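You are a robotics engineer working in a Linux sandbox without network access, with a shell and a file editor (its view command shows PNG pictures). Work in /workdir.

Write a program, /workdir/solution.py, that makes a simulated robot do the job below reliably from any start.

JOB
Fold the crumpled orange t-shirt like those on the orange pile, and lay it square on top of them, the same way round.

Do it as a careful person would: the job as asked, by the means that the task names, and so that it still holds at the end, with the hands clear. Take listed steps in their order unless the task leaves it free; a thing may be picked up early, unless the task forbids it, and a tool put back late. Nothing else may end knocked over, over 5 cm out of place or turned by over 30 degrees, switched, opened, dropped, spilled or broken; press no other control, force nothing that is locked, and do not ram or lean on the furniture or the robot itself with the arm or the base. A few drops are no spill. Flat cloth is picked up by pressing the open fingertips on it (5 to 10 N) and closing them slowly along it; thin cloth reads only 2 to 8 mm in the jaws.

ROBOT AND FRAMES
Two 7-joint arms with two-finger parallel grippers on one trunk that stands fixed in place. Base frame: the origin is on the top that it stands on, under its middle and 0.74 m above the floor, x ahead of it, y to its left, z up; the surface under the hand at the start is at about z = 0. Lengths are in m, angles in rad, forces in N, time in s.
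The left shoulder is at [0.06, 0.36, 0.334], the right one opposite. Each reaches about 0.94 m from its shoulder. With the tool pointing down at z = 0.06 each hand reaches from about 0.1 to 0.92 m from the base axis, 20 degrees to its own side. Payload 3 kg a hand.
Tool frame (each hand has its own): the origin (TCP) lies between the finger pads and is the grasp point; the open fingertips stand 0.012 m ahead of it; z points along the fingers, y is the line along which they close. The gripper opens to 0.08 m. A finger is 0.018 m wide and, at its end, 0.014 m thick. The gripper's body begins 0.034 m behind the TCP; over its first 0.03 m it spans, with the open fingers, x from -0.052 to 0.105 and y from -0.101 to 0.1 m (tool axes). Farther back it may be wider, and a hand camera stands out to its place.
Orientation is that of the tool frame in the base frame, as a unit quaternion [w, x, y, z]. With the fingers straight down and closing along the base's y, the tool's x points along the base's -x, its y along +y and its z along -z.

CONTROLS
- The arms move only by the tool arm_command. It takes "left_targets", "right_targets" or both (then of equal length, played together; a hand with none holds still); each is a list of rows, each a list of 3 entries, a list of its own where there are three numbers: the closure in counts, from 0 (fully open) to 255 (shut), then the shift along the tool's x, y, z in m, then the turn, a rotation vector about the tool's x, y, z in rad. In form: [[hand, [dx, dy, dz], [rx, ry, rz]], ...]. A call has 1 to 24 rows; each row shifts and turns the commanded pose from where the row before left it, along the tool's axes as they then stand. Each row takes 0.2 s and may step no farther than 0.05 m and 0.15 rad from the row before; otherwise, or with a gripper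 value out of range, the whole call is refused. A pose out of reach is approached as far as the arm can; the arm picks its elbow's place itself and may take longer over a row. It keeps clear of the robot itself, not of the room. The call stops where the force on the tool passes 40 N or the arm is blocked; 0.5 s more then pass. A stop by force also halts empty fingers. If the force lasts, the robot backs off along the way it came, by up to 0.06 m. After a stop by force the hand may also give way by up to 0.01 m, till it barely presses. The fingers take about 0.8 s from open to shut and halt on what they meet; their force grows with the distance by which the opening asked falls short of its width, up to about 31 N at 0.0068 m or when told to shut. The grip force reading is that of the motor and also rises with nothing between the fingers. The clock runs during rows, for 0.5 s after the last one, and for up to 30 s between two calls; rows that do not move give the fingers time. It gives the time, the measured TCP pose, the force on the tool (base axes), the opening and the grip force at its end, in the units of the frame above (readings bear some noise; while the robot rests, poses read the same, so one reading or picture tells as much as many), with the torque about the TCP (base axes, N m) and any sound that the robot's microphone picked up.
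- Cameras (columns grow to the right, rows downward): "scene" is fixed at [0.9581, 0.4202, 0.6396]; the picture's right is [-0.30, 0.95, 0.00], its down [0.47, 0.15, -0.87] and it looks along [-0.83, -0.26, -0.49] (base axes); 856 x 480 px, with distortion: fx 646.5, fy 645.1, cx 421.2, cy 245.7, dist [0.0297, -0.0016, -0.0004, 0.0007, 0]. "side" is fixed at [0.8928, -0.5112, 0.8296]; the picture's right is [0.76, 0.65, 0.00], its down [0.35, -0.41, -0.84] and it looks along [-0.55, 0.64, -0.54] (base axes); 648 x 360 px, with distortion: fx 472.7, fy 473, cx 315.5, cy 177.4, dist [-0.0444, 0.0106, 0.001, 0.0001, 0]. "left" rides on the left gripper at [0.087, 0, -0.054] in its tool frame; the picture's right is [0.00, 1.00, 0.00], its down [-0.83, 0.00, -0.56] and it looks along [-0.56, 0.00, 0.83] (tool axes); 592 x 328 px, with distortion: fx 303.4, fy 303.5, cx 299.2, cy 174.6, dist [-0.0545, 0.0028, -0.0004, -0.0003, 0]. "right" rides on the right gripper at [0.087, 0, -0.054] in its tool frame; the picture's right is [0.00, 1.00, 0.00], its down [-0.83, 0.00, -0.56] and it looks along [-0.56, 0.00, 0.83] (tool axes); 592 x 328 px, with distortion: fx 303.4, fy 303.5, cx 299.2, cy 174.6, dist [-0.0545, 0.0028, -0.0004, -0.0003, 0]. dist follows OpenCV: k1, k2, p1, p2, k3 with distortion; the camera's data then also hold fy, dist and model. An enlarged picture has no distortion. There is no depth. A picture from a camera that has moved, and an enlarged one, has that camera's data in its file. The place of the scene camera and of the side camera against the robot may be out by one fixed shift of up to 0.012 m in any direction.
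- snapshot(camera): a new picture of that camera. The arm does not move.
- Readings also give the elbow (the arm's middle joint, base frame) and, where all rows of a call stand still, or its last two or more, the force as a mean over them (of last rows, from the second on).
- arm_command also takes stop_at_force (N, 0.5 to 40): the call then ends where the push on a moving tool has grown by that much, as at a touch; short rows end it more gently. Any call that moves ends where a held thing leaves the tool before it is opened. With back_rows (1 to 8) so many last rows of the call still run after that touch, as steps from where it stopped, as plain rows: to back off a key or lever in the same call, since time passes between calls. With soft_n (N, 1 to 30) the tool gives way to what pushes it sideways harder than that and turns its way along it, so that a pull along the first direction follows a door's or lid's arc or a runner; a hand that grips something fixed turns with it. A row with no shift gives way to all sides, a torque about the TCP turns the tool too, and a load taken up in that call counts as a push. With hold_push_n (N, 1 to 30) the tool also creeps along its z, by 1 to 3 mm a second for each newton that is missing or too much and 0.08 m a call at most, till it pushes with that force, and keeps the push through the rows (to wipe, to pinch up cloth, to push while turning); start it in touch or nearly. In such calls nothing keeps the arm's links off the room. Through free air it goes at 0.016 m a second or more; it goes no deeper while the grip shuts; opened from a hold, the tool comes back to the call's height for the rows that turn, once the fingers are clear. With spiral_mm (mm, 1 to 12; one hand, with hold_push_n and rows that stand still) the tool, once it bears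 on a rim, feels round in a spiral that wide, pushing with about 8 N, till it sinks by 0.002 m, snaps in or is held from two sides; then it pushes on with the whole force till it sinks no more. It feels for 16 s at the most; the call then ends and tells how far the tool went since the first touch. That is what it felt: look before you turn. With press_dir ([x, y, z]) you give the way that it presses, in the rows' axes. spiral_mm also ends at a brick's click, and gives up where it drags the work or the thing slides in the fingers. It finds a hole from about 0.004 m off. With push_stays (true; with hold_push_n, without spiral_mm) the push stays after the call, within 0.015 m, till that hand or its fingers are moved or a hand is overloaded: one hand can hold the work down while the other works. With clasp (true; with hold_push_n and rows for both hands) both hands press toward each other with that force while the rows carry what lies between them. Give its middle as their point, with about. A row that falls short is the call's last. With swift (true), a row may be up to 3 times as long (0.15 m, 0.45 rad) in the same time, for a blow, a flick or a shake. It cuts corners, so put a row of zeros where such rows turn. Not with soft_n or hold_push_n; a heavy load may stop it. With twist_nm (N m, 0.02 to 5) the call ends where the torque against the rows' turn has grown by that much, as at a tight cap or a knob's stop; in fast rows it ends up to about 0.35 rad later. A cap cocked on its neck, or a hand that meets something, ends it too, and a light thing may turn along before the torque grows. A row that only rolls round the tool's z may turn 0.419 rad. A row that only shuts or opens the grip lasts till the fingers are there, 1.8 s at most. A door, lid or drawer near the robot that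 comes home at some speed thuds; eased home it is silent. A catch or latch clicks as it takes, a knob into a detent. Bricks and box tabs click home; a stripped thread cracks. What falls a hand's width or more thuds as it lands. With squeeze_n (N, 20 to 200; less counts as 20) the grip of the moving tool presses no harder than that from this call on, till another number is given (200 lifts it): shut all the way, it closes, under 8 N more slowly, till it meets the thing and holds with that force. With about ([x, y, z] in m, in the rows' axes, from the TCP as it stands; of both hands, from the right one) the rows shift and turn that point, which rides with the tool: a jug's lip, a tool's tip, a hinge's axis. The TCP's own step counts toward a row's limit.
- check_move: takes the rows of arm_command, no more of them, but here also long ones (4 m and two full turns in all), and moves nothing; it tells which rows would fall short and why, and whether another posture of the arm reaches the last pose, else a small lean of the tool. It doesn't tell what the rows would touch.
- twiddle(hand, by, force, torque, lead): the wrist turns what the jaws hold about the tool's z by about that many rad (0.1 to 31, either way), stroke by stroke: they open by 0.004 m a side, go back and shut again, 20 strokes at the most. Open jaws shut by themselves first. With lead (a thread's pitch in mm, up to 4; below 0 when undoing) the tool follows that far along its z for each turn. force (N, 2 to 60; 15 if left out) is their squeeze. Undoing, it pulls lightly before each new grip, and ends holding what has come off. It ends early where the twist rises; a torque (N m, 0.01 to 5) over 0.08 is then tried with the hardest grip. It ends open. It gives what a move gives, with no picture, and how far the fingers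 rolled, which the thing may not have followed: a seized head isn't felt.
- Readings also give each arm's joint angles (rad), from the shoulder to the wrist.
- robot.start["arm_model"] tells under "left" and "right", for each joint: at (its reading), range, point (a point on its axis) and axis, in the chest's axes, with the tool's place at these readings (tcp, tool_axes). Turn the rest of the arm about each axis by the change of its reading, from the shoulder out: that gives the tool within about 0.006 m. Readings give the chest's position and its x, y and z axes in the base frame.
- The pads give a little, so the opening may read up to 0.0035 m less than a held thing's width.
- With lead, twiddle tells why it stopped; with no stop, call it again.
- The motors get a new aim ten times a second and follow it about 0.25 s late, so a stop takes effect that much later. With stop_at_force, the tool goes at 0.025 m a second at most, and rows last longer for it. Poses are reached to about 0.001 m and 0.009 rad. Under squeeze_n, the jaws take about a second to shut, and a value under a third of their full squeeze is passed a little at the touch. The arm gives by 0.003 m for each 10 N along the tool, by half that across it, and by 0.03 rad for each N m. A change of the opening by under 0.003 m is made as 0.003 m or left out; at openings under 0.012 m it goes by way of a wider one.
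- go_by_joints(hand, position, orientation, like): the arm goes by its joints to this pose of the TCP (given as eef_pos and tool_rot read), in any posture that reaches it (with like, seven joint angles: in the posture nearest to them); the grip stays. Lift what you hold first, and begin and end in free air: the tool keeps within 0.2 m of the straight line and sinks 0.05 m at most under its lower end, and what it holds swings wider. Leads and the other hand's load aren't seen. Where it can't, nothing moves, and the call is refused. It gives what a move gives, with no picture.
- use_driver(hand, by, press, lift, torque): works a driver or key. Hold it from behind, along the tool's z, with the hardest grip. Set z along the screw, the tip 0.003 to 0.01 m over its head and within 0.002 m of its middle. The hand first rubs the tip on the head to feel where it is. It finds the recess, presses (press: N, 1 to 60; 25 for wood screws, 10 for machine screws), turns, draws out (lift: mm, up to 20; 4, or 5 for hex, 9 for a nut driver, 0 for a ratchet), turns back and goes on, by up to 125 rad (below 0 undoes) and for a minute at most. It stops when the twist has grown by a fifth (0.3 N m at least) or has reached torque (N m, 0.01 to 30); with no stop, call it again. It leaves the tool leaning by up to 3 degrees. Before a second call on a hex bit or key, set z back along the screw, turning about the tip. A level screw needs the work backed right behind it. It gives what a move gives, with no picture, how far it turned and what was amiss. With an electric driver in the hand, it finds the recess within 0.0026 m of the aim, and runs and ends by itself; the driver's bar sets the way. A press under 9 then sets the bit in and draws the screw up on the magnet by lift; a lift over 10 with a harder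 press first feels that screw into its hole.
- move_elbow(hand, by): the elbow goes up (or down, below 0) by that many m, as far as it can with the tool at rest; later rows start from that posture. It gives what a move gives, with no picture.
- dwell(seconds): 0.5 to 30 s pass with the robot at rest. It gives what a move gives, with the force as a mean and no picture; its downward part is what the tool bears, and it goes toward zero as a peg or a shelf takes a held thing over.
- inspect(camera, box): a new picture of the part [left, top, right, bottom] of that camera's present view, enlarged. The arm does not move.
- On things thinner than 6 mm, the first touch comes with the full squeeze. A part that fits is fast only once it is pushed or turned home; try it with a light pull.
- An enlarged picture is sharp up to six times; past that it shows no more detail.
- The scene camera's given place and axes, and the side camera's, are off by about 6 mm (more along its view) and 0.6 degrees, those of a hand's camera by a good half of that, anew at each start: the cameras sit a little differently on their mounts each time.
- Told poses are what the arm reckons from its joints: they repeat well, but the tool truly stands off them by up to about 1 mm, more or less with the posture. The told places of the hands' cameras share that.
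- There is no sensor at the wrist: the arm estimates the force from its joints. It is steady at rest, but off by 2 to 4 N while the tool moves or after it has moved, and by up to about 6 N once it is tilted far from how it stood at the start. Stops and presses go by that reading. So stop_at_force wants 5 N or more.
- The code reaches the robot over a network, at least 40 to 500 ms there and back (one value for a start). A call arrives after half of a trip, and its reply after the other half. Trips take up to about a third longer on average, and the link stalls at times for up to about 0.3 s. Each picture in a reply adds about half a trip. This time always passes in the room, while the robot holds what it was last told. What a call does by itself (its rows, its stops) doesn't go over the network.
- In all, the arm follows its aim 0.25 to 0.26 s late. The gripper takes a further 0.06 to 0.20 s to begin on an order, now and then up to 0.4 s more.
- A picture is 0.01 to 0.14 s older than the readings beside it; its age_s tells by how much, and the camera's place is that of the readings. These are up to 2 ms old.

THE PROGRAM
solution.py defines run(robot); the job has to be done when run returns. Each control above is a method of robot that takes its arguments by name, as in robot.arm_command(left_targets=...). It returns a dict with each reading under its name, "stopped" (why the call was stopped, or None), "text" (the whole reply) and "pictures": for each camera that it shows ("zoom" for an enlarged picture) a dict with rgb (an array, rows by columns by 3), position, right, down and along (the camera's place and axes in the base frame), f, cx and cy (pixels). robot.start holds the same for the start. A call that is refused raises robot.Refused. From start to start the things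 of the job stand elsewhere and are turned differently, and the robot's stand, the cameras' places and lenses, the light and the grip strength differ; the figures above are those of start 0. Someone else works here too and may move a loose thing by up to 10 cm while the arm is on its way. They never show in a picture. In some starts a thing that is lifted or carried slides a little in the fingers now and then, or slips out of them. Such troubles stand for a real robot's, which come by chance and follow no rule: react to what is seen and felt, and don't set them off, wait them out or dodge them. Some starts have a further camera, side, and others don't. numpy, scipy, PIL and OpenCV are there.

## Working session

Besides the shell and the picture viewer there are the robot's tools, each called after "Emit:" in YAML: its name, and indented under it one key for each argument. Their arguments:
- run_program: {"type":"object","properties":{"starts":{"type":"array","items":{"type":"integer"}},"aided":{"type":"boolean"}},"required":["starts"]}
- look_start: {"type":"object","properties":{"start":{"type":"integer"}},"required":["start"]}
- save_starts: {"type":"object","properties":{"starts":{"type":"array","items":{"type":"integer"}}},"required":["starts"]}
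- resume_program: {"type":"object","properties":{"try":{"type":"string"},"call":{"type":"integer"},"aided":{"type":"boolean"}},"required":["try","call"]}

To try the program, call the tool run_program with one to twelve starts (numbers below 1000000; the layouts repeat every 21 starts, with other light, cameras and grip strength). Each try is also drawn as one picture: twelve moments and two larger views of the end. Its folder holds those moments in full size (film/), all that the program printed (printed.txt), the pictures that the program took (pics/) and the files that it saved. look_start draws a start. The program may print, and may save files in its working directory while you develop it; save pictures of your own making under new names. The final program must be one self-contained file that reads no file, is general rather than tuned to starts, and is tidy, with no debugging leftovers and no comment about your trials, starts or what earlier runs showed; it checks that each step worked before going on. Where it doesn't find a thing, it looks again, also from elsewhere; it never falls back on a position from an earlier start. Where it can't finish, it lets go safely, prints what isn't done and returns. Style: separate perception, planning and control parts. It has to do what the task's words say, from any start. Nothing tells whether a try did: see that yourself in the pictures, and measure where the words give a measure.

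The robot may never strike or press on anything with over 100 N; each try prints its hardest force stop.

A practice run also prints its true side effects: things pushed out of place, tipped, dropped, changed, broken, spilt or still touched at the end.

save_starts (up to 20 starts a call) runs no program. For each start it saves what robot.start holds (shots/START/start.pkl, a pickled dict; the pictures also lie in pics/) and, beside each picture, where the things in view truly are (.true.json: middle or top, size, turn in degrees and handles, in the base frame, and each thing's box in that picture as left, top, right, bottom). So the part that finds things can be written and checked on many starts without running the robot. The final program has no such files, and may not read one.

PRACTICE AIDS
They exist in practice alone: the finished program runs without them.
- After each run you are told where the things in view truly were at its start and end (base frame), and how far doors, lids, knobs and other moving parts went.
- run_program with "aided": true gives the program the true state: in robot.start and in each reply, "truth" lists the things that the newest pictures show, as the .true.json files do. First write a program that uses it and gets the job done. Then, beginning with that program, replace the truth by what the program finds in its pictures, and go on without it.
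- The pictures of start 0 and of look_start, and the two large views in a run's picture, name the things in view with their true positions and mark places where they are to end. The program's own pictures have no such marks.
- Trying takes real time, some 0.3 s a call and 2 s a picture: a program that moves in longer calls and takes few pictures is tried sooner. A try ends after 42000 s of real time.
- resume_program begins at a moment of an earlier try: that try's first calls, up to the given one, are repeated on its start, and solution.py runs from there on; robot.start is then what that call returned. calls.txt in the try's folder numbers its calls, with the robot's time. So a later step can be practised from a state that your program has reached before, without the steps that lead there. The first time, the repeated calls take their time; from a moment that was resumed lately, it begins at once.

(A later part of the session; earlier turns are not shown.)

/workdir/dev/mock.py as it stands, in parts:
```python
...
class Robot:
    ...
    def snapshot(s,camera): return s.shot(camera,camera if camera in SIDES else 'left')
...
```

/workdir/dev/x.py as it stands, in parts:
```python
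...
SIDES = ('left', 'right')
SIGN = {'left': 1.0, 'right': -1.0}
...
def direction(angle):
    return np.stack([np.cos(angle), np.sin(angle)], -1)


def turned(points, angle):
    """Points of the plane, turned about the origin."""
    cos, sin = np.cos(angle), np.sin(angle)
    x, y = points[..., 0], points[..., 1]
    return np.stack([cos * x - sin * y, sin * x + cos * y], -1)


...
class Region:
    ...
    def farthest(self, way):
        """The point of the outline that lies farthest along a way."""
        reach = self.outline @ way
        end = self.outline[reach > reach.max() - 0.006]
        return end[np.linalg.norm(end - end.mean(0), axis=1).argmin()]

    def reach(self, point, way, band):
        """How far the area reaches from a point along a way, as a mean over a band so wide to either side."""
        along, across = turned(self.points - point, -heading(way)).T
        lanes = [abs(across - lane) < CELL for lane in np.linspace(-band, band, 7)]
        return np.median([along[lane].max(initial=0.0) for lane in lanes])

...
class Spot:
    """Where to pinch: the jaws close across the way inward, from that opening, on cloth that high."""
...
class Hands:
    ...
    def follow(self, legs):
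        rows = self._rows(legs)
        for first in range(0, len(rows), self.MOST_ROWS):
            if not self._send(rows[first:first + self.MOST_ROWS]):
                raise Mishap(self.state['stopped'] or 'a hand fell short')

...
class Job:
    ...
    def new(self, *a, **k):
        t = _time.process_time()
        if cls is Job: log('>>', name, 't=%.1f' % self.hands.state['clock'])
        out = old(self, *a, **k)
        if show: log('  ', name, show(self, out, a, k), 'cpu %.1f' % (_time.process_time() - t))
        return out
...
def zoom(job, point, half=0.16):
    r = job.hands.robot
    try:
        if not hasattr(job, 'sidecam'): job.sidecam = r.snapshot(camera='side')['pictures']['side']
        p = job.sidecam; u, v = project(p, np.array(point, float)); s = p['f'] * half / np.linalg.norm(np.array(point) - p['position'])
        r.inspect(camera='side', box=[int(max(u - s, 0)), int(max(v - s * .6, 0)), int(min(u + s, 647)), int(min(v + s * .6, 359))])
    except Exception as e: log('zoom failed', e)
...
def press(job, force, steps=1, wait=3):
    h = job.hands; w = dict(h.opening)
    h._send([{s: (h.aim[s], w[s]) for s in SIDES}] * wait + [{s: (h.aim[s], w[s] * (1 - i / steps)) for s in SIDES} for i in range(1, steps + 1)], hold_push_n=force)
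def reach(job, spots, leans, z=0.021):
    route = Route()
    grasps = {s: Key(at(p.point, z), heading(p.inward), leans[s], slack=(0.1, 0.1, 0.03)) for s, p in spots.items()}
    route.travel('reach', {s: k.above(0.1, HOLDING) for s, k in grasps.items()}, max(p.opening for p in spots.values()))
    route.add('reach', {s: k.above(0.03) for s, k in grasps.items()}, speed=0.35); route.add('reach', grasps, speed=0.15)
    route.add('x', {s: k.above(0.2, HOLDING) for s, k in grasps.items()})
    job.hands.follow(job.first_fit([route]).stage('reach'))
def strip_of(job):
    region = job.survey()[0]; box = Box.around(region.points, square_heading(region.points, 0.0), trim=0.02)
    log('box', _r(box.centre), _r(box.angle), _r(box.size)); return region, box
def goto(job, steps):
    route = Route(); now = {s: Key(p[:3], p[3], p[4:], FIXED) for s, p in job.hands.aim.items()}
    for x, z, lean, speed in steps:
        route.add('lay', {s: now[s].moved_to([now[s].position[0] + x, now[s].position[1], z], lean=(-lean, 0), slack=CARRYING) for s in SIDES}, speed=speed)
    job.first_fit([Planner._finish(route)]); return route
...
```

```bash
cd /workdir; cat src/d_control.py src/e_job.py dev/debug.py dev/x1.py
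```

```text
# ======================================================================== control

class Mishap(Exception):
    """A move didn't work out; the job has to look again."""


class Hands:
    """Sends routes to the robot and checks what comes of them."""
    ROW_TIME = 0.2
    MOST_ROWS = 24

    def __init__(self, robot):
        self.robot, self.state = robot, robot.start
        self.model = ArmModel(robot.start)
        self.aim = {side: self._measured(side) for side in SIDES}
        self.opening = {side: min(self.state[side + '_width'], OPEN) for side in SIDES}

    def _measured(self, side):
        w, x, y, z = self.state[side + '_tool_rot']
        axes = Rotation.from_quat([x, y, z, w]).as_matrix()
        return self.model.pose_of(side, np.array(self.state[side + '_eef_pos']), axes, self.state[side + '_joint angles'])

    @property
    def places(self):
        return {side: self.aim[side][:3].copy() for side in SIDES}

    def fit(self, route, pile):
        joints = np.array([self.state[side + '_joint angles'] for side in SIDES])
        return RouteFitter(self.model, route, [self.aim[side] for side in SIDES], joints, pile).fit()

    def _send(self, rows, **options):
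        """Plays rows, each {side: (pose, opening)}. Tells whether the hands came to their end."""
        targets, largest = {}, 0.0
        for side in rows[0]:
            poses = np.array([self.aim[side]] + [row[side][0] for row in rows])
            axes = attitude(poses[:, 3], poses[:, 4:])
            shifts = np.einsum('rji,rj->ri', axes[:-1], np.diff(poses[:, :3], axis=0))
            turns = Rotation.from_matrix(axes[:-1].swapaxes(1, 2) @ axes[1:]).as_rotvec()
            largest = max(largest, np.linalg.norm(shifts, axis=1).max() / 0.05, np.linalg.norm(turns, axis=1).max() / 0.15)
            targets[side + '_targets'] = [[round(255 * (1 - row[side][1] / OPEN)), shift.round(6).tolist(), turn.round(6).tolist()]
                                          for row, shift, turn in zip(rows, shifts, turns)]
        if largest > 0.99:
            options['swift'] = True
        self.state = self.robot.arm_command(**targets, **options)
        arrived = not self.state['stopped']
        for side, (pose, opening) in rows[-1].items():
            self.aim[side], self.opening[side] = pose, opening
            off = self._measured(side) - pose
            arrived &= np.linalg.norm(off[:3]) < 0.02 and abs(wrapped(off[3])) + np.linalg.norm(off[4:]) < 0.15
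        if not arrived or 'hold_push_n' in options:
            self.aim.update({side: self._measured(side) for side in rows[0]})
        return arrived

    def _rows(self, legs):
        now = {side: (self.aim[side], self.opening[side]) for side in SIDES if any(side in leg.keys for leg in legs)}
        rows = []
        for leg in legs:
            steps = {side: pose - now[side][0] for side, pose in leg.poses.items()}
            haste = 1.6 if leg.ease else 1.0
            count = max(int(np.ceil(max(np.linalg.norm(step[:3]) / min(leg.speed * self.ROW_TIME, 0.14 / haste),
                                        (abs(step[3]) + np.linalg.norm(step[4:])) * haste / 0.4, 1e-3)))
                        for step in steps.values())
            shares = np.arange(1, count + 1) / count
            for share in (1 - np.cos(np.pi * shares)) / 2 if leg.ease else shares:
                rows.append({side: (pose + share * steps[side], opening if leg.opening is None else leg.opening)
                             if side in steps else (pose, opening) for side, (pose, opening) in now.items()})
            now = rows[-1]
        return rows

    def follow(self, legs):
        rows = self._rows(legs)
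        for first in range(0, len(rows), self.MOST_ROWS):
            if not self._send(rows[first:first + self.MOST_ROWS]):
                raise Mishap(self.state['stopped'] or 'a hand fell short')

    def settle(self, side, pose):
        """Takes an empty hand to a pose in free air, in a plain posture: elbows drift round in time."""
        joints = self.state[side + '_joint angles']
        if abs(joints[2]) < 0.3 and abs(self.aim[side] - pose).max() < 0.01:
            return
        x, y, z, w = Rotation.from_matrix(attitude(pose[3], pose[4:])).as_quat().tolist()
        try:
            self.state = self.robot.go_by_joints(hand=side, position=pose[:3].tolist(), orientation=[w, x, y, z],
                                                 like=self.model.plain_posture(side, pose[:3], joints))
        except self.robot.Refused:
            return
        self.aim[side] = self._measured(side)

    def holds(self, side):
        return self.opening[side] == 0 and self.state[side + '_width'] > 0.0006

    def require_hold(self, sides):
        for side in sides:
            if not self.holds(side):
                raise Mishap(f'the {side} hand holds no cloth')

    def pinch(self, sides):
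        """Presses the open fingertips on the cloth and shuts them along it."""
        rest = {side: (self.aim[side], self.opening[side]) for side in sides}
        self._send([rest] * 4 + [{side: (self.aim[side], 0.0) for side in sides}], hold_push_n=7)
        self.require_hold(sides)

    def stretch(self, legs):
        """Moves the hands apart till the cloth between them is taut. Gives by how much it is short."""
        rows = self._rows(legs)[:self.MOST_ROWS]
        whole = self._send(rows, stop_at_force=5)
        self.require_hold(SIDES)
        left_over = sum(SIGN[side] * (rows[-1][side][0] - self.aim[side])[1] for side in SIDES)
        return 0.0 if whole else left_over + 0.015

    def pictures(self, sides):
        return [self.robot.snapshot(camera=side)['pictures'][side] for side in sides]




# ======================================================================== the job

PACKET = np.array([0.236, 0.206])       # length and width of a folded shirt
SIDE_LOOPS = np.array([0.008, 0.018])   # how far inside its aim a side's crease ends, at the hem and the sleeve
TOLERANCE = 0.035
HEM_SHORT = 0.05                        # the hem is let go that far before the collar
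FOLD_SHORT = 0.04                       # the packet's fold is let go that far before the pile's edge
CORNER_OPENING = 0.05
TRAIL_SAG = 0.16                        # trailing cloth is so much longer than it reaches along the table


class Job:
    MOST_MOVES = 20

    def __init__(self, robot):
        self.hands = Hands(robot)
        self.planner = self.pile = self.pile_print = self.table = None
        self.times_face_down = self.times_untangled = 0

    # ---- looking

    def look(self, shift=0.0):
        goals = Planner.look_keys(shift)
        if any(abs(self.hands.aim[side] - goals[side].wanted).max() > 0.01 for side in SIDES):
            self.hands.follow(self.first_fit([Planner.to_look(self.hands.aim, shift)]).legs)
        for side in SIDES:
            self.hands.settle(side, goals[side].wanted)
        return View(self.hands.pictures(SIDES))

    def survey(self):
        """Finds the pile and the shirt beside it, looking from other places too if need be."""
        for shift in (0.0, 0.12, -0.12):
            view = self.look(shift)
            pile = find_pile(view)
            if pile:
                self.pile, self.pile_print = pile
                self.table = self.table or view.table()
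                self.planner = Planner(self.pile, self.table)
            found = self.pile and find_shirt(view, self.pile)
            if found:
                return found
        raise Mishap('the shirt is not to be seen beside its pile')

    # ---- moving

    def first_fit(self, routes):
        for route in routes:
            if self.hands.fit(route, self.pile):
                return route
        raise Mishap('the arms cannot follow the route')

    def best_fit(self, routes):
        fitted = [route for route in routes if self.hands.fit(route, self.pile)]
        if not fitted:
            raise Mishap('the arms cannot follow the route')
        return min(fitted, key=lambda route: route.cost)

    def take(self, route, sides):
        """Reaches for the cloth, pinches it and lifts it."""
        self.hands.follow(route.stage('reach'))
        self.hands.pinch(sides)
        self.hands.follow(route.stage('lift'))
        self.hands.require_hold(sides)

    def carry(self, route, sides=SIDES):
        """Follows a route of both hands from the pinch to its end."""
        self.take(route, sides)
        if route.stage('stretch'):
            route.narrow(self.hands.stretch(route.stage('stretch')))
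        self.hands.follow(route.stage('lay'))
        self.hands.require_hold(route.stage('lay')[-1].keys)
        self.hands.follow(route.stage('leave', 'return'))

    # ---- spreading the shirt

    def outer_spots(self, region):
        """Spots at the ends of a heap, the farthest out first; a new one leads at each attempt."""
        ends = []
        for way in direction(np.arange(12) * np.pi / 6):
            end = region.farthest(way)
            if self.table.distance(end) < -0.02 and all(np.linalg.norm(end - other) > 0.06 for other in ends):
                ends.append(end)
        ends.sort(key=lambda end: 0.1 * end[1] - np.linalg.norm(end - region.centre))
        first = self.times_untangled % max(min(len(ends), 3), 1)
        return [Spot.at_corner(end, region.inward(end)) for end in ends[first:] + ends[:first]]

    def trail(self, spots):
        """Hangs the shirt up by one of the spots and trails it. Gives the route, the trailing end and its distance."""
        route = self.first_fit(self.planner.trail(spot) for spot in spots)
        self.take(route, ['right'])
        self.hands.follow(route.stage('lay'))
        self.hands.require_hold(['right'])
        found = find_shirt(View(self.hands.pictures(['left'])), self.pile)
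        if not found:
            raise Mishap('the trailing cloth is not to be seen')
        end = found[0].farthest(LEFTWARD)
        length = np.linalg.norm(self.hands.places['right'][:2] - end) + TRAIL_SAG
        return route, Spot.at_corner(end, found[0].inward(end, radius=0.05), opening=0.04), length

    def untangle(self, region):
        """Whatever it hangs from, the lowest point of a shirt is a corner. Twice over, that gives
        two corners far apart, by which it is laid down with a single crease.
        """
        spots = self.outer_spots(region)
        self.times_untangled += 1
        for enough in (0.53, 0.49, 0.46, 0.0):
            route, spot, length = self.trail(spots)
            if length > enough:
                break
            self.hands.follow(route.stage('leave'))
            spots = [spot]
        self.carry(self.first_fit([self.planner.spread({'left': spot}, self.hands.places, BY_DIAGONAL)]), ['left'])

    def lay_again(self, shirt):
        """Lays the shirt down by the best pair of its corners that can be taken. Tells whether there was one."""
        if not shirt.open and shirt.misfit > 0.011:
            return False
        for corners, hold in corner_pairs(shirt):
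            spots = {side: Spot.at_corner(corner.point, corner.inward, CORNER_OPENING)
                     for side, corner in corners.items()}
            route = self.planner.spread(spots, self.hands.places, hold)
            if self.hands.fit(route, self.pile):
                self.carry(route)
                return True
        return False

    # ---- folding it

    def fold_side(self, shirt, sign, widths):
        """Folds a side in, to reach so far from the shirt's middle at the hem and at the sleeve.

        Gives how far it reaches there in the end.
        """
        hem, sleeve = (shirt.corner(name, sign) for name in ('hem', 'sleeve'))
        origin, up = shirt.point(0, 0), shirt.up
        outward = unit(shirt.point(sign, 0) - origin)
        spots = [Spot.at_corner(hem.point, unit(up - outward), CORNER_OPENING),
                 Spot.at_corner(sleeve.point, sleeve.inward, CORNER_OPENING)]
        ends = [spot.point - 2 * outward * ((spot.point - origin) @ outward - crease)
                for spot, crease in zip(spots, widths + SIDE_LOOPS)]
        turns = [wrapped(heading(up + outward) - heading(up - outward)), 0.0]
        self.carry(self.best_fit(self.planner.fold(*(dict(zip(order, part)) for part in (spots, ends, turns)))
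                                 for order in (SIDES, SIDES[::-1])))
        shirt.region = self.survey()[0]
        return np.array([shirt.region.reach(origin + up * along, outward, 0.03) for along in (0.06, 0.36)])

    def measure(self, region, angle, size, tolerance):
        box = Box.around(region.points, square_heading(region.points, angle), trim=0.03)
        if (abs(box.size - size) > tolerance).any() or box.distance(region.outline).max() > tolerance:
            raise Mishap(f'the folded shirt measures {box.size[0]:.3f} by {box.size[1]:.3f} m')
        return box

    @staticmethod
    def end_spots(region, box, across, height):
        """Two spots on the edge of a folded shirt's lower end, with the jaws closing across that edge."""
        up, spots = direction(box.angle), {}
        for side in SIDES:
            inside = box.point(0, SIGN[side] * across)
            edge = inside - up * region.reach(inside, -up, 0.01)
            spots[side] = Spot(edge + 0.015 * up, turned(up, -SIGN[side] * np.pi / 2), height)
        return spots

    def fold_in_half(self, region, strip):
        up = direction(strip.angle)
        spots = self.end_spots(region, strip, strip.size[1] / 2 - 0.028, 0.003)
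        ends = {side: spot.point + up * ((region.farthest(up) - spot.point) @ up - HEM_SHORT)
                for side, spot in spots.items()}
        self.carry(self.first_fit([self.planner.fold(spots, ends, dict.fromkeys(SIDES, 0.0))]))

    def fold(self, shirt):
        """Folds both sides in, and the hem up to the collar."""
        half = np.full(2, PACKET[1] / 2)
        reached = self.fold_side(shirt, 1, half)
        self.fold_side(shirt, -1, half - 0.7 * np.clip(reached - half, -0.02, 0.02))
        strip = self.measure(shirt.region, heading(shirt.up), [LENGTH - 0.01, PACKET[1]], TOLERANCE)
        self.fold_in_half(shirt.region, strip)
        region = self.survey()[0]
        return region, self.measure(region, strip.angle, PACKET, TOLERANCE)

    def place(self, region, packet):
        end = self.pile.point(packet.size[0] / 2 - FOLD_SHORT, 0)
        both, one = self.end_spots(region, packet, 0.072, 0.008), self.end_spots(region, packet, 0.0, 0.008)
        for spots in (both, {'left': one['left']})[int(self.pile.centre[1] > 0.41):]:
            route = self.planner.turn_onto_pile(spots, packet, end)
            if self.hands.fit(route, self.pile):
                return self.carry(route, list(spots))
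        raise Mishap('the arms cannot follow the route')

    # ---- the whole

    def recover(self):
        """Puts down what the hands hold."""
        holding = [side for side in SIDES if self.hands.holds(side)]
        if holding and max(self.hands.places[side][2] for side in holding) > 0.08:
            route = self.planner.put_down(self.hands.aim, holding)
            self.hands.fit(route, self.pile)
            self.hands.follow(route.legs)

    def ready_to_fold(self, shirt):
        """Whether it lies flat, face down and in line with the pile. Each time, a little more is put up with."""
        if not (shirt.open and shirt.left == -1 and abs(wrapped(heading(shirt.up) - self.pile.angle)) < 0.5):
            return False
        self.times_face_down += 1
        return shirt.unevenness() < min(0.018 + 0.008 * self.times_face_down, 0.04)

    def advance(self):
        """Makes the next move that the shirt's state calls for. Tells whether the job is done."""
        region, teal = self.survey()
        shirt = Shirt(region, teal) if region.area > 0.4 * SHIRT.area else None
        if shirt and self.ready_to_fold(shirt):
            self.place(*self.fold(shirt))
            self.look()
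            return True
        if not (shirt and self.lay_again(shirt)):
            self.untangle(region)
        return False

    def run(self):
        problem = 'the shirt does not come to lie flat'
        for _ in range(self.MOST_MOVES):
            try:
                self.recover()
                if self.advance():
                    print('The shirt lies folded on its pile.')
                    return
            except Mishap as mishap:
                problem = mishap
                print('Trying again:', mishap)
        print('Not done: the shirt is not folded on its pile;', problem)


def run(robot):
    Job(robot).run()


# ---- development only
import time as _time, pickle as _pickle
_LOG = open('log.txt', 'w', buffering=1)
def log(*a): print(*a, file=_LOG)
def _r(v, n=3): return np.round(np.asarray(v, float), n).tolist()
def _wrap(cls, name, show=None):
    old = getattr(cls, name)
    def new(self, *a, **k):
        t = _time.process_time()
        if cls is Job: log('>>', name, 't=%.1f' % self.hands.state['clock'])
        out = old(self, *a, **k)
        if show: log('  ', name, show(self, out, a, k), 'cpu %.1f' % (_time.process_time() - t))
        return out
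    setattr(cls, name, new)
def _sent(self, out, a, k):
    s = self.state; T = s.get('truth', []); T = T if isinstance(T, list) else T.get('things', [])
    t = [{k: v for k, v in t.items() if k in ('own_corners', 'neck', 'top_z')} for t in T if t['name'] == 'orange t-shirt']
    return '%d rows t=%.1f real=%.0f %s %s' % (len(a[0]), s['clock'], _time.time() - _T0, 'ok' if out else 'SHORT ' + str(s['stopped'])[:90], k) + ''.join(
        '\n        %s p=%s F=%s w=%.4f q=%s' % (h[0], _r(s[h + '_eef_pos']), _r(s[h + '_wrist_force'], 1), s[h + '_width'], _r(s[h + '_joint angles'], 1)) for h in SIDES if h in a[0][0]) + ('\n        %s' % t if t and _TRUTH else '')
def _fit(self, out, a, k):
    tr = self.worst
    return '%s cost %.1f n=%d T=%d worst %s at leg %.1f' % ('ok' if out else 'NONE', self.route.cost, self.free.sum(), len(self.times), _r(tr.max(0), 1), self.times[tr.max(1).argmax()])
_FILM = False; _T0 = _time.time(); _TRUTH = True; TOLERANCE = 0.09
_wrap(Hands, '_send', _sent); _wrap(RouteFitter, 'fit', _fit)
_wrap(Hands, 'settle', lambda s, o, a, k: '%s t=%.1f q=%s p=%s' % (a[0], s.state['clock'], _r(s.state[a[0] + '_joint angles'], 1), _r(s.aim[a[0]])))
_wrap(Hands, 'stretch', lambda s, o, a, k: 'short by %.3f span %.3f' % (o, s.aim['left'][1] - s.aim['right'][1]))
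_wrap(Job, 'trail', lambda s, o, a, k: 'length %.3f tail %s' % (o[2], _r(o[1].point)))
_wrap(Shirt, '__init__', lambda s, o, a, k: 'area %.2f open %d misfit %.1f uneven %.0f left %d teal %.4f lie %s %s' % (s.region.area / SHIRT.area, s.open, s.misfit * 1e3, s.unevenness() * 1e3, s.left, len(a[1]) * CELL ** 2, _r(s.lie, 2), [(n[0], g, _r(c.point), _r(c.doubt, 1)) for n in ('hem', 'sleeve') for g in (1, -1) for c in [s.corner(n, g)]]))
_wrap(Job, 'survey', lambda s, o, a, k: 'pile %s %.1f %s print %s' % (_r(s.pile.centre), np.degrees(s.pile.angle), _r(s.pile.size), _r(s.pile_print)))
_wrap(Job, 'measure', lambda s, o, a, k: '%s %.1f %s out %.3f' % (_r(o.centre), np.degrees(o.angle), _r(o.size), o.distance(a[0].outline).max()))
for _n in ('untangle', 'lay_again', 'fold_in_half', 'place'): _wrap(Job, _n)
_wrap(Job, 'fold_side', lambda s, o, a, k: 'aim %s got %s' % (_r(a[2]), _r(o)))
_wrap(Planner, 'spread', lambda s, o, a, k: '%s %s' % ({h: _r(p.point) for h, p in a[0].items()}, a[2:]))
_advance = Job.advance
def _limited(self):
    if _time.time() - _T0 > _LIMIT: raise SystemExit
    return _advance(self)
Job.advance = _limited; _LIMIT = 5000
_survey = Job.survey
def _variants(self):
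    global SLEEVES_COST, CORNER_OPENING
    out = _survey(self); x, y = self.pile.centre
    if not hasattr(self, 'variant'):
        self.variant = (round((x - .02) / .05), round((y - .03) / .05)); self.times_face_down = 1
        if self.variant in ((6, 7), (7, 8), (6, 10)): SLEEVES_COST = -4
        if self.variant in ((6, 6), (6, 10)): CORNER_OPENING = 0.04
        log('variant', self.variant, SLEEVES_COST, CORNER_OPENING)
    return out
Job.survey = _variants
_follow = Hands.follow
def _filmed(self, legs):
    _follow(self, legs)
    if legs and legs[-1].stage in ('lift', 'lay') and _FILM:
        log('   picture after', legs[-1].stage)
        for camera in ('scene', 'side'):
            if camera in self.robot.start['pictures']: self.robot.snapshot(camera=camera)
Hands.follow = _filmed
_run = run
def run(robot):
    try: _run(robot)
    except SystemExit: print('time limit')

# ---- experiment: tucks and the hang by the middle
def plan_tuck(self, spots, outward):
    route = Route()
    grasps = self._reach(route, spots)
    middle = np.mean([spot.point for spot in spots.values()], axis=0)
    for stage, inward, height, lean, speed in (('lift', 0.09, 0.11, 0.0, 0.25), ('lift', 0.17, 0.215, 0.0, 0.25),
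                                               ('lay', 0.10, 0.10, 0.15, 0.2), ('lay', 0.05, 0.05, 0.3, 0.2), ('lay', 0.015, 0.022, 0.3, 0.15)):
        route.add(stage, {side: grasps[side].moved_to(at(spot.point - outward * inward + 0.002 * unit(spot.point - middle), height),
                                                      lean=-outward * lean, slack=HOLDING) for side, spot in spots.items()}, speed=speed)
    return self._finish(route)
Planner.tuck = plan_tuck

def plan_hang(self, spots, way, steps):
    route = Route()
    grasps = self._reach(route, spots)
    for stage, ahead, height, lean, speed in steps:
        route.add(stage, {side: grasps[side].moved_to(at(spot.point + way * ahead, height), lean=-way * lean, slack=CARRYING)
                          for side, spot in spots.items()}, speed=speed)
    return self._finish(route)
Planner.hang = plan_hang

def tuck(self, region, origin, up, outward, width):
    hem, top = origin + up * 0.1 + outward * width, origin + up * 0.35 + outward * width
    spots = [Spot(hem - up * (region.reach(hem, -up, 0.01) - 0.014), up), Spot(top + up * (region.reach(top, up, 0.01) - 0.02), up)]
    log('tuck at', [_r(s.point) for s in spots])
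    self.carry(self.best_fit(self.planner.tuck(dict(zip(order, spots)), outward) for order in (SIDES, SIDES[::-1])))
    region = self.survey()[0]
    log('widths', [(_r(region.reach(origin + up * a, -turned(up, np.pi / 2), 0.01)), _r(region.reach(origin + up * a, turned(up, np.pi / 2), 0.01))) for a in (.03, .12, .24, .33, .42)])
    return region

def film(self):
    for camera in ('scene', 'side'):
        try: self.hands.robot.snapshot(camera=camera)
        except self.hands.robot.Refused: pass

def experiment(robot):
    job = Job(robot)
    region, teal = job.survey()
    shirt = Shirt(region, teal)
    origin, up = shirt.point(0, 0), shirt.up
    left = turned(up, np.pi / 2) * np.sign(turned(up, np.pi / 2)[1])
    for outward in (-left, left):
        region = tuck(job, region, origin, up, outward, 0.095)
    middle = origin + up * ((region.farthest(up) - origin) @ up - 0.24)
    spots = {side: Spot(middle + SIGN[side] * left * (region.reach(middle, SIGN[side] * left, 0.02) - 0.018), left, 0.004) for side in SIDES}
    route = job.first_fit([job.planner.hang(spots, -up, [('lift', -0.07, 0.12, 0, 0.2), ('lay', -0.08, 0.30, 0, 0.2), ('lay', -0.08, 0.25, 0, 0.2),
                                                          ('lay', 0.11, 0.07, 0.2, 0.2), ('lay', 0.18, 0.03, 0.2, 0.12)])])
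    job.take(route, SIDES); film(job)
    job.hands.follow(route.stage('lay')[:1]); film(job)
    job.hands.follow(route.stage('lay')[1:]); job.hands.follow(route.stage('leave', 'return'))
    region = job.survey()[0]
    box = Box.around(region.points, heading(up)); log('packet', _r(box.centre), _r(box.size))
def run(robot):
    try: experiment(robot)
    except Mishap as m: print('mishap', m)
```

```bash
cd /workdir; cat > dev/x3.py <<'EOF'
def experiment(job):
    region, box = strip_of(job); up = direction(box.angle); left = turned(up, np.pi / 2)
    m = box.centre + up * ((region.farthest(up) - box.centre) @ up - 0.24)
    reach(job, {s: Spot(m + SIGN[s] * left * 0.068, left, opening=0.08) for s in SIDES}, {s: -SIGN[s] * left * 0.2 for s in SIDES}, 0.024)
    press(job, 10, steps=1)
    route = goto(job, [(0.05, 0.13, 0, 0.2), (0.17, 0.29, 0, 0.2), (0.17, 0.25, 0, 0.15), (0.0, 0.08, -0.2, 0.2), (-0.06, 0.035, -0.2, 0.12)])
    job.hands.follow(route.legs[:2]); zoom(job, [m[0] + 0.17, m[1], 0.17], 0.26); job.hands.robot.snapshot(camera='scene')
    job.hands.follow(route.legs[2:5]); zoom(job, [m[0] + 0.05, m[1], 0.03], 0.2); job.hands.follow(route.legs[5:])
    strip_of(job); zoom(job, [m[0] + 0.05, m[1], 0.03], 0.2)
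EOF
cat dev/cur.py dev/x2.py dev/x3.py > dev/x.py; tail -4 dev/xm.py; (cat dev/x.py; tail -4 dev/xm.py | sed -n '2,4p') > dev/xm2.py; tail -5 dev/xm2.py; cat dev/runlocal.py; head -12 runs/013_start3/log.txt | cut -c1-220
```

```text
    strip_of(job)
_r0=run
def run(robot):
    robot.c.x[:]=np.load('/workdir/dev/heaps/strip4_0.006_1_0.5_0.5_0.095_0.095.npy'); _r0(robot)
    job.hands.follow(route.legs[2:5]); zoom(job, [m[0] + 0.05, m[1], 0.03], 0.2); job.hands.follow(route.legs[5:])
    strip_of(job); zoom(job, [m[0] + 0.05, m[1], 0.03], 0.2)
_r0=run
def run(robot):
    robot.c.x[:]=np.load('/workdir/dev/heaps/strip4_0.006_1_0.5_0.5_0.095_0.095.npy'); _r0(robot)
import sys,os,time,shutil,traceback,contextlib,importlib.util,argparse
os.environ['OMP_NUM_THREADS']=os.environ['OPENBLAS_NUM_THREADS']='1'
sys.path.insert(0,os.path.dirname(os.path.abspath(__file__)))
import mock,pickle,cv2; cv2.setNumThreads(1)
ap=argparse.ArgumentParser(); ap.add_argument('seeds',nargs='+',type=int); ap.add_argument('-f',default='/workdir/dev/cur.py'); ap.add_argument('-k',default='{}'); ap.add_argument('-o',default='/workdir/local'); a=ap.parse_args()
src=open(a.f).read()
def one(seed):
    out=f'{a.o}/{seed}'; shutil.rmtree(out,ignore_errors=True); os.makedirs(out+'/pics'); os.chdir(out); t=time.time()
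    r=mock.Robot(seed,out,**eval(a.k)); ns={'__name__':'solution'}; err=''
    with open('printed.txt','w',buffering=1) as f, contextlib.redirect_stdout(f):
        try: exec(compile(src,a.f,'exec'),ns); ns['run'](r)
        except Exception: err=traceback.format_exc()[-600:]; print(err)
    r.wait(1); r.frames.append(r.overview()); r.film(); open('warn.txt','w').write('\n'.join(r.warn)); pickle.dump((r.c.x,r.frames),open('end.pkl','wb'))
    last=open('printed.txt').read().strip().split('\n')[-1][:100]
    print(seed,'sim %.0fs busy %.0fs real %.0fs'%(r.t,getattr(r,'busy',0),time.time()-t),r.verdict(),'warn',len(r.warn),'|',last,err,flush=True)
if len(a.seeds)==1: one(a.seeds[0])
else:
    import multiprocessing as mp
    with mp.Pool(2) as p: list(p.imap_unordered(one,a.seeds))
>> survey t=159.3
   settle left t=159.3 q=[0.5, -0.3, -0.1, 1.5, 0.1, 2.2, 0.5] p=[0.363, 0.2, 0.64, 0.0, -0.35, -0.004] cpu 0.0
   settle right t=159.3 q=[0.5, -0.3, -0.1, 1.6, 0.1, 2.2, 0.5] p=[0.362, -0.198, 0.638, 0.006, -0.344, -0.007] cpu 0.0
   survey pile [0.367, 0.388] 0.0 [0.226, 0.196] print [0.435, 0.383] cpu 1.6
variant (7, 7) 2 0.05
box [0.437, 0.015] 0.059 [0.463, 0.187]
   fit ok cost 0.4 n=30 T=10 worst [0.0, 0.0, 0.2, 0.0, 0.0, 0.0, 0.0, 0.0] at leg 4.0 cpu 0.2
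   _send 10 rows t=165.0 real=581 ok {}
        l p=[0.43, 0.076, 0.024] F=[0.7, -1.3, -0.2] w=0.0795 q=[0.3, 0.5, 0.3, 2.5, 0.1, 0.1, -1.0]
        r p=[0.435, -0.044, 0.024] F=[-1.3, 0.6, -0.1] w=0.0796 q=[0.6, 0.5, 0.1, 2.4, 0.6, 0.2, -1.5]
        [{'top_z': 0.029, 'own_corners': [[0.208, -0.006, 0.002], [0.241, 0.042, 0.011], [0.585, 0.005, 0.015], [0.583, 0.065, 0.001]], 'neck': [0.668, 0.01, 0.002]}] cpu 0.0
   _send 4 rows t=171.3 real=820 ok {'hold_push_n': 10}
```

```bash
cd /workdir; python3 dev/runlocal.py 3 -f dev/xm2.py -k "dict(bendk=.006,layers=1,h=.014,flat=(.43,0,1.5708,True))"; grep -E "fit|box" local/3/log.txt; cp dev/x.py solution.py
```

```text
3 sim 27s busy 17s real 18s {'ok': False, 'edges': [69, -451, 71, -339], 'neck': [128, -392], 'top': 1.018, 'zmax': 0.052} warn 0 |  
   fit ok cost 0.0 n=12 T=4 worst [0.0, 0.0, 0.0, 0.0, 0.0, 0.0] at leg 0.5 cpu 0.1
box [0.445, -0.005] 0.009 [0.455, 0.194]
   fit ok cost 0.0 n=30 T=10 worst [0.0, 0.0, 0.0, 0.0, 0.0, 0.0, 0.0, 0.0] at leg 0.3 cpu 0.5
   fit ok cost 0.1 n=48 T=18 worst [0.0, 0.0, 0.0, 0.0, 0.0, 0.0, 0.0, 0.0] at leg 6.0 cpu 1.2
box [0.451, -0.012] 0.0 [0.231, 0.288]
```

Emit:
resume_program:
  try: "012_start3"
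  call: 56
  aided: true

```text
start 3: the program ran to its end; ended at 190 s after 15 calls; force stops 0; side effects: none; picture: runs/014_start3/film.png
truly, at the start (base frame, m): orange t-shirt middle [0.347, -0.057, 0.032], its own corners (two of the hem, then the upper outer ends) [[0.316, -0.003, 0.002], [0.343, -0.074, 0.001], [0.307, -0.162, 0.007], [0.273, -0.073, 0.013]], the middle of its top edge [0.303, -0.171, 0.004], 19% lying open; folded orange t-shirt middle [0.369, 0.378, 0.031], turned 91.0 degrees
truly, at the end (base frame, m): orange t-shirt middle [0.451, 0.013, 0.017], its own corners (two of the hem, then the upper outer ends) [[0.551, -0.027, 0.003], [0.537, 0.075, 0.009], [0.514, 0.02, 0.013], [0.505, 0.036, 0.006]], the middle of its top edge [0.575, 0.02, 0.002], 28% lying open
```

```bash
cd /workdir; cut -c1-250 runs/014_start3/log.txt; ls runs/014_start3/pics/*.png; cat dev/ov.py; cat > dev/mont.py <<'EOF'
import sys
from PIL import Image
fs=sys.argv[2:]; n=int(sys.argv[1])
ims=[Image.open(f).convert('RGB') for f in fs]
w=640; ims=[m.resize((w,int(m.height*w/m.width))) for m in ims]; h=max(m.height for m in ims)
W=Image.new('RGB',(w*n,h*((len(ims)+n-1)//n)))
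for i,m in enumerate(ims): W.paste(m,((i%n)*w,(i//n)*h))
W.save('/workdir/pics/o.png')
EOF
python3 dev/mont.py 3 $(ls runs/014_start3/pics/*.png | tail -6)
```

```text
>> survey t=159.3
   settle left t=159.3 q=[0.5, -0.3, -0.1, 1.5, 0.1, 2.2, 0.5] p=[0.363, 0.2, 0.64, 0.0, -0.352, -0.004] cpu 0.0
   settle right t=159.3 q=[0.5, -0.3, -0.1, 1.6, 0.1, 2.2, 0.5] p=[0.362, -0.198, 0.638, 0.006, -0.344, -0.007] cpu 0.0
   survey pile [0.367, 0.389] 0.0 [0.226, 0.198] print [0.435, 0.383] cpu 1.2
variant (7, 7) 2 0.05
box [0.437, 0.015] 0.06 [0.464, 0.187]
   fit ok cost 0.1 n=30 T=10 worst [0.0, 0.0, 0.0, 0.0, 0.0, 0.0, 0.0, 0.0] at leg 0.3 cpu 0.1
   _send 9 rows t=164.3 real=23 ok {}
        l p=[0.43, 0.086, 0.024] F=[0.5, -1.1, -1.0] w=0.0795 q=[0.3, 0.5, 0.3, 2.5, 0.2, 0.0, -1.1]
        r p=[0.435, -0.052, 0.024] F=[-0.8, -1.9, 0.5] w=0.0796 q=[0.6, 0.5, 0.2, 2.4, 0.6, 0.2, -1.5]
        [{'top_z': 0.029, 'own_corners': [[0.208, -0.006, 0.002], [0.241, 0.042, 0.011], [0.585, 0.005, 0.015], [0.583, 0.065, 0.001]], 'neck': [0.668, 0.01, 0.002]}] cpu 0.0
   _send 4 rows t=170.6 real=210 ok {'hold_push_n': 10}
        l p=[0.432, 0.083, 0.016] F=[1.5, -1.5, 10.5] w=0.0067 q=[0.3, 0.5, 0.3, 2.5, 0.2, 0.0, -1.1]
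        r p=[0.436, -0.05, 0.018] F=[-0.6, 0.4, 10.2] w=0.0063 q=[0.6, 0.5, 0.2, 2.4, 0.6, 0.1, -1.5]
        [{'top_z': 0.039, 'own_corners': [[0.241, -0.013, 0.002], [0.276, 0.044, 0.009], [0.555, -0.002, 0.015], [0.555, 0.059, 0.001]], 'neck': [0.637, 0.005, 0.002]}] cpu 0.2
   fit ok cost 0.4 n=48 T=18 worst [0.2, 0.0, 0.0, 0.0, 0.0, 0.0, 0.0, 0.0] at leg 5.0 cpu 0.4
   _send 9 rows t=173.5 real=308 ok {}
        l p=[0.602, 0.084, 0.284] F=[1.2, -0.7, -0.5] w=0.0065 q=[0.1, 0.2, 0.3, 2.0, 0.1, 0.9, -1.1]
        r p=[0.607, -0.049, 0.285] F=[-0.9, 1.3, -2.2] w=0.0061 q=[0.5, 0.3, -0.1, 1.9, 0.2, 0.9, -1.3]
        [{'top_z': 0.305, 'own_corners': [[0.608, -0.028, 0.068], [0.607, 0.058, 0.083], [0.622, 0.007, 0.13], [0.601, 0.038, 0.109]], 'neck': [0.646, 0.013, 0.07]}] cpu 0.1
   _send 13 rows t=177.8 real=432 ok {}
        l p=[0.37, 0.083, 0.031] F=[0.4, 0.3, 0.4] w=0.0065 q=[0.5, 0.4, 0.2, 2.7, -0.0, -0.1, -0.8]
        r p=[0.375, -0.05, 0.031] F=[0.7, 0.3, 2.3] w=0.0061 q=[1.1, 0.4, -0.2, 2.6, 0.6, 0.0, -1.3]
        [{'top_z': 0.052, 'own_corners': [[0.551, -0.026, 0.005], [0.535, 0.074, 0.009], [0.513, 0.02, 0.014], [0.505, 0.037, 0.006]], 'neck': [0.573, 0.019, 0.002]}] cpu 0.1
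   _send 9 rows t=185.9 real=681 ok {}
        l p=[0.365, 0.199, 0.636] F=[0.6, 0.1, 0.1] w=0.0800 q=[-0.0, -0.3, 0.3, 1.5, 0.2, 2.2, 0.4]
        r p=[0.366, -0.199, 0.636] F=[-2.5, 0.2, 1.2] w=0.0800 q=[1.1, -0.3, -0.5, 1.6, 0.1, 2.2, 0.6]
        [{'top_z': 0.044, 'own_corners': [[0.551, -0.027, 0.003], [0.537, 0.075, 0.009], [0.514, 0.02, 0.013], [0.505, 0.036, 0.006]], 'neck': [0.575, 0.02, 0.002]}] cpu 0.3
>> survey t=185.9
   settle left t=185.9 q=[-0.0, -0.3, 0.3, 1.5, 0.2, 2.2, 0.4] p=[0.363, 0.2, 0.64, 0.0, -0.35, 0.0] cpu 0.0
   settle right t=187.7 q=[0.5, -0.3, -0.1, 1.5, 0.1, 2.2, 0.5] p=[0.363, -0.2, 0.64, 0.004, -0.352, 0.001] cpu 0.0
   survey pile [0.367, 0.389] 0.0 [0.226, 0.198] print [0.435, 0.384] cpu 0.9
box [0.459, 0.021] 0.109 [0.232, 0.221]
runs/014_start3/pics/081_right.png
runs/014_start3/pics/082_left.png
runs/014_start3/pics/083_right.png
runs/014_start3/pics/088_side.png
runs/014_start3/pics/089_zoom.png
runs/014_start3/pics/090_scene.png
runs/014_start3/pics/092_zoom.png
runs/014_start3/pics/096_left.png
runs/014_start3/pics/097_right.png
runs/014_start3/pics/098_zoom.png
import sys; sys.path.insert(0,'/workdir/dev')
from tp import *
def ov(pics,box,res=0.0015,label=''):
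    A,B=geo.ortho(pics[0],*box,res=res,z=.008),geo.ortho(pics[1],*box,res=res,z=.008); w=int((box[3]-0.0)/res); im=np.ascontiguousarray(np.hstack([A[:,:w],B[:,w:]]))
    im=np.clip(im*1.25,0,255).astype(np.uint8)
    for x in np.arange(.1,.8,.1):
        for y in np.arange(-.4,.8,.1): cv2.circle(im,(int((box[3]-y)/res),int((box[1]-x)/res)),1,(0,255,255),-1)
    cv2.putText(im,label,(4,14),0,0.5,(255,255,255),1); return im
if __name__=='__main__':
    ims=[]; box=eval(sys.argv[2])
    for a in sys.argv[3:]:
        d,_,sel=a.partition(':'); L=list(looks(d))
        for n,p in eval('L[%s]'%sel.replace('_',':')) if sel else L: ims.append(ov(p,box,label=f'{d.split("start")[-1][-3:]}/{n}'))
    sheet(ims,sys.argv[1],n=min(4,len(ims)) if len(ims)!=6 else 3)
```

View /workdir/pics/o.png

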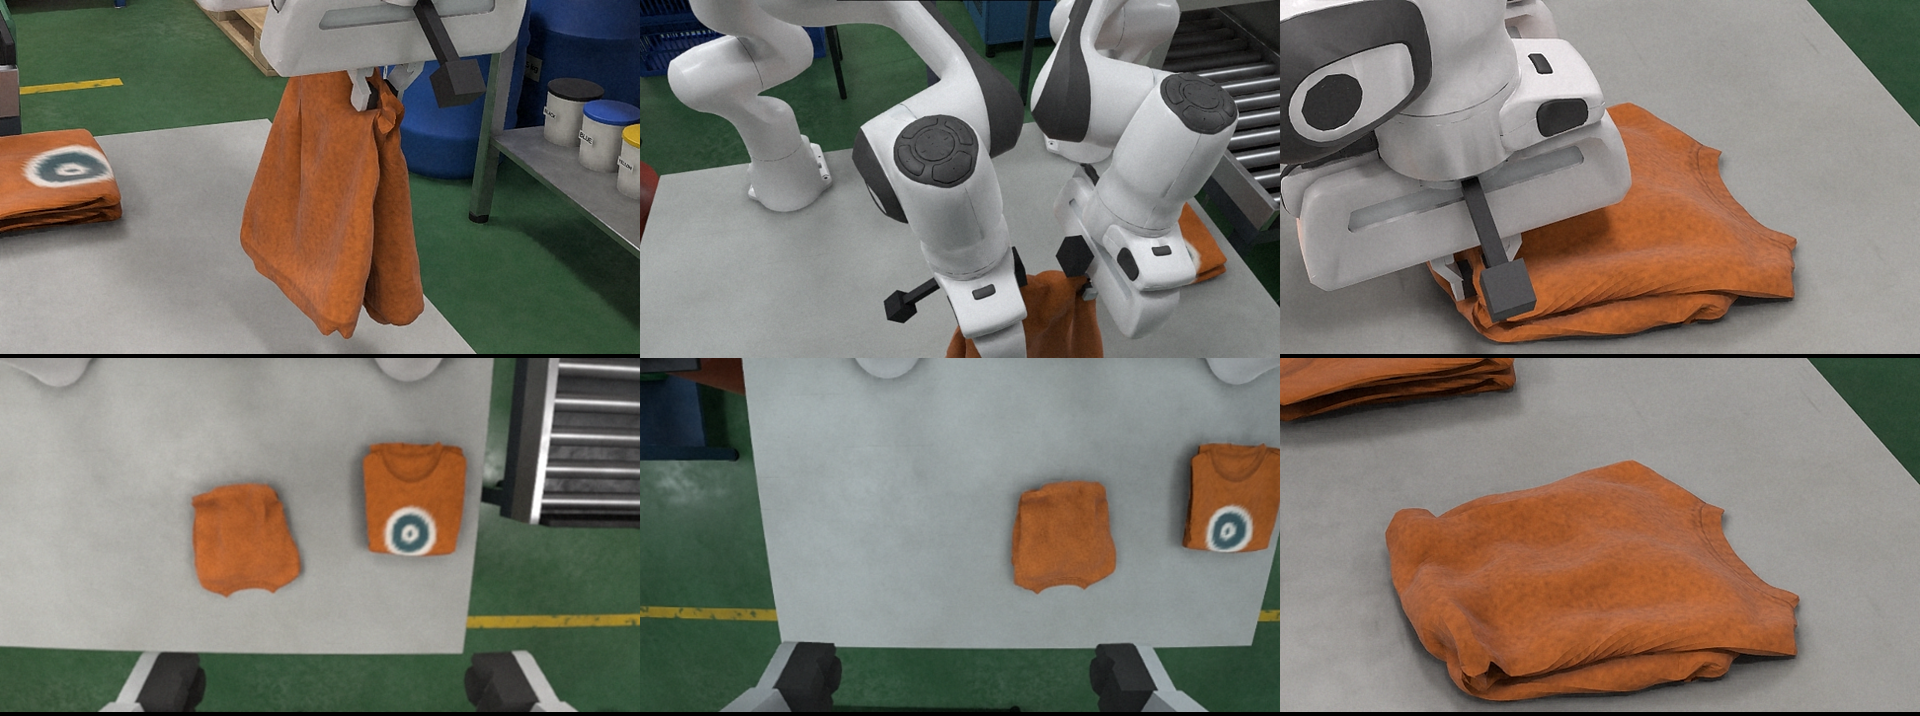

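```bash
cd /workdir; python3 dev/ov.py pics/o.png "(.17,.74,-.26,.55)" runs/014_start3; cat runs/012_start3/log.txt | grep -E "tuck|widths|area|_send|packet" | cut -c1-200
```

```text
   __init__ area 0.85 open 1 misfit 14.8 uneven 27 left -1 teal 0.0000 lie [0.22, 0.0, 4.78, 0.0, 1.0, 0.03, 0.0, 0.0] [('h', 1, [0.228, -0.164], 0.5), ('h', -1, [0.228, 0.164], 0.7), ('s', 1, [0.586,
tuck at [[0.242, -0.094], [0.642, -0.068]]
   _send 13 rows t=122.0 real=2190 ok {}
   _send 5 rows t=125.3 real=2263 ok {'hold_push_n': 7}
   _send 6 rows t=127.2 real=2304 ok {}
   _send 8 rows t=129.5 real=2353 ok {}
   _send 13 rows t=133.2 real=2394 ok {}
widths [(0.082, 0.152), (0.082, 0.156), (0.081, 0.158), (0.079, 0.206), (0.085, 0.124)]
tuck at [[0.232, 0.096], [0.628, 0.121]]
   _send 13 rows t=141.9 real=2423 ok {}
   _send 5 rows t=148.5 real=2568 ok {'hold_push_n': 7}
   _send 6 rows t=150.4 real=2608 ok {}
   _send 8 rows t=152.7 real=2655 ok {}
   _send 13 rows t=156.7 real=2707 ok {}
widths [(0.086, 0.095), (0.092, 0.092), (0.092, 0.085), (0.093, 0.097), (0.096, 0.102)]
   _send 9 rows t=164.6 real=2738 ok {}
   _send 5 rows t=171.1 real=2899 ok {'hold_push_n': 7}
   _send 4 rows t=172.8 real=2939 ok {}
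   _send 5 rows t=175.2 real=2995 ok {}
   _send 13 rows t=179.3 real=3092 ok {}
   _send 10 rows t=183.0 real=3146 ok {}
packet [0.357, -0.003] [0.262, 0.284]
```

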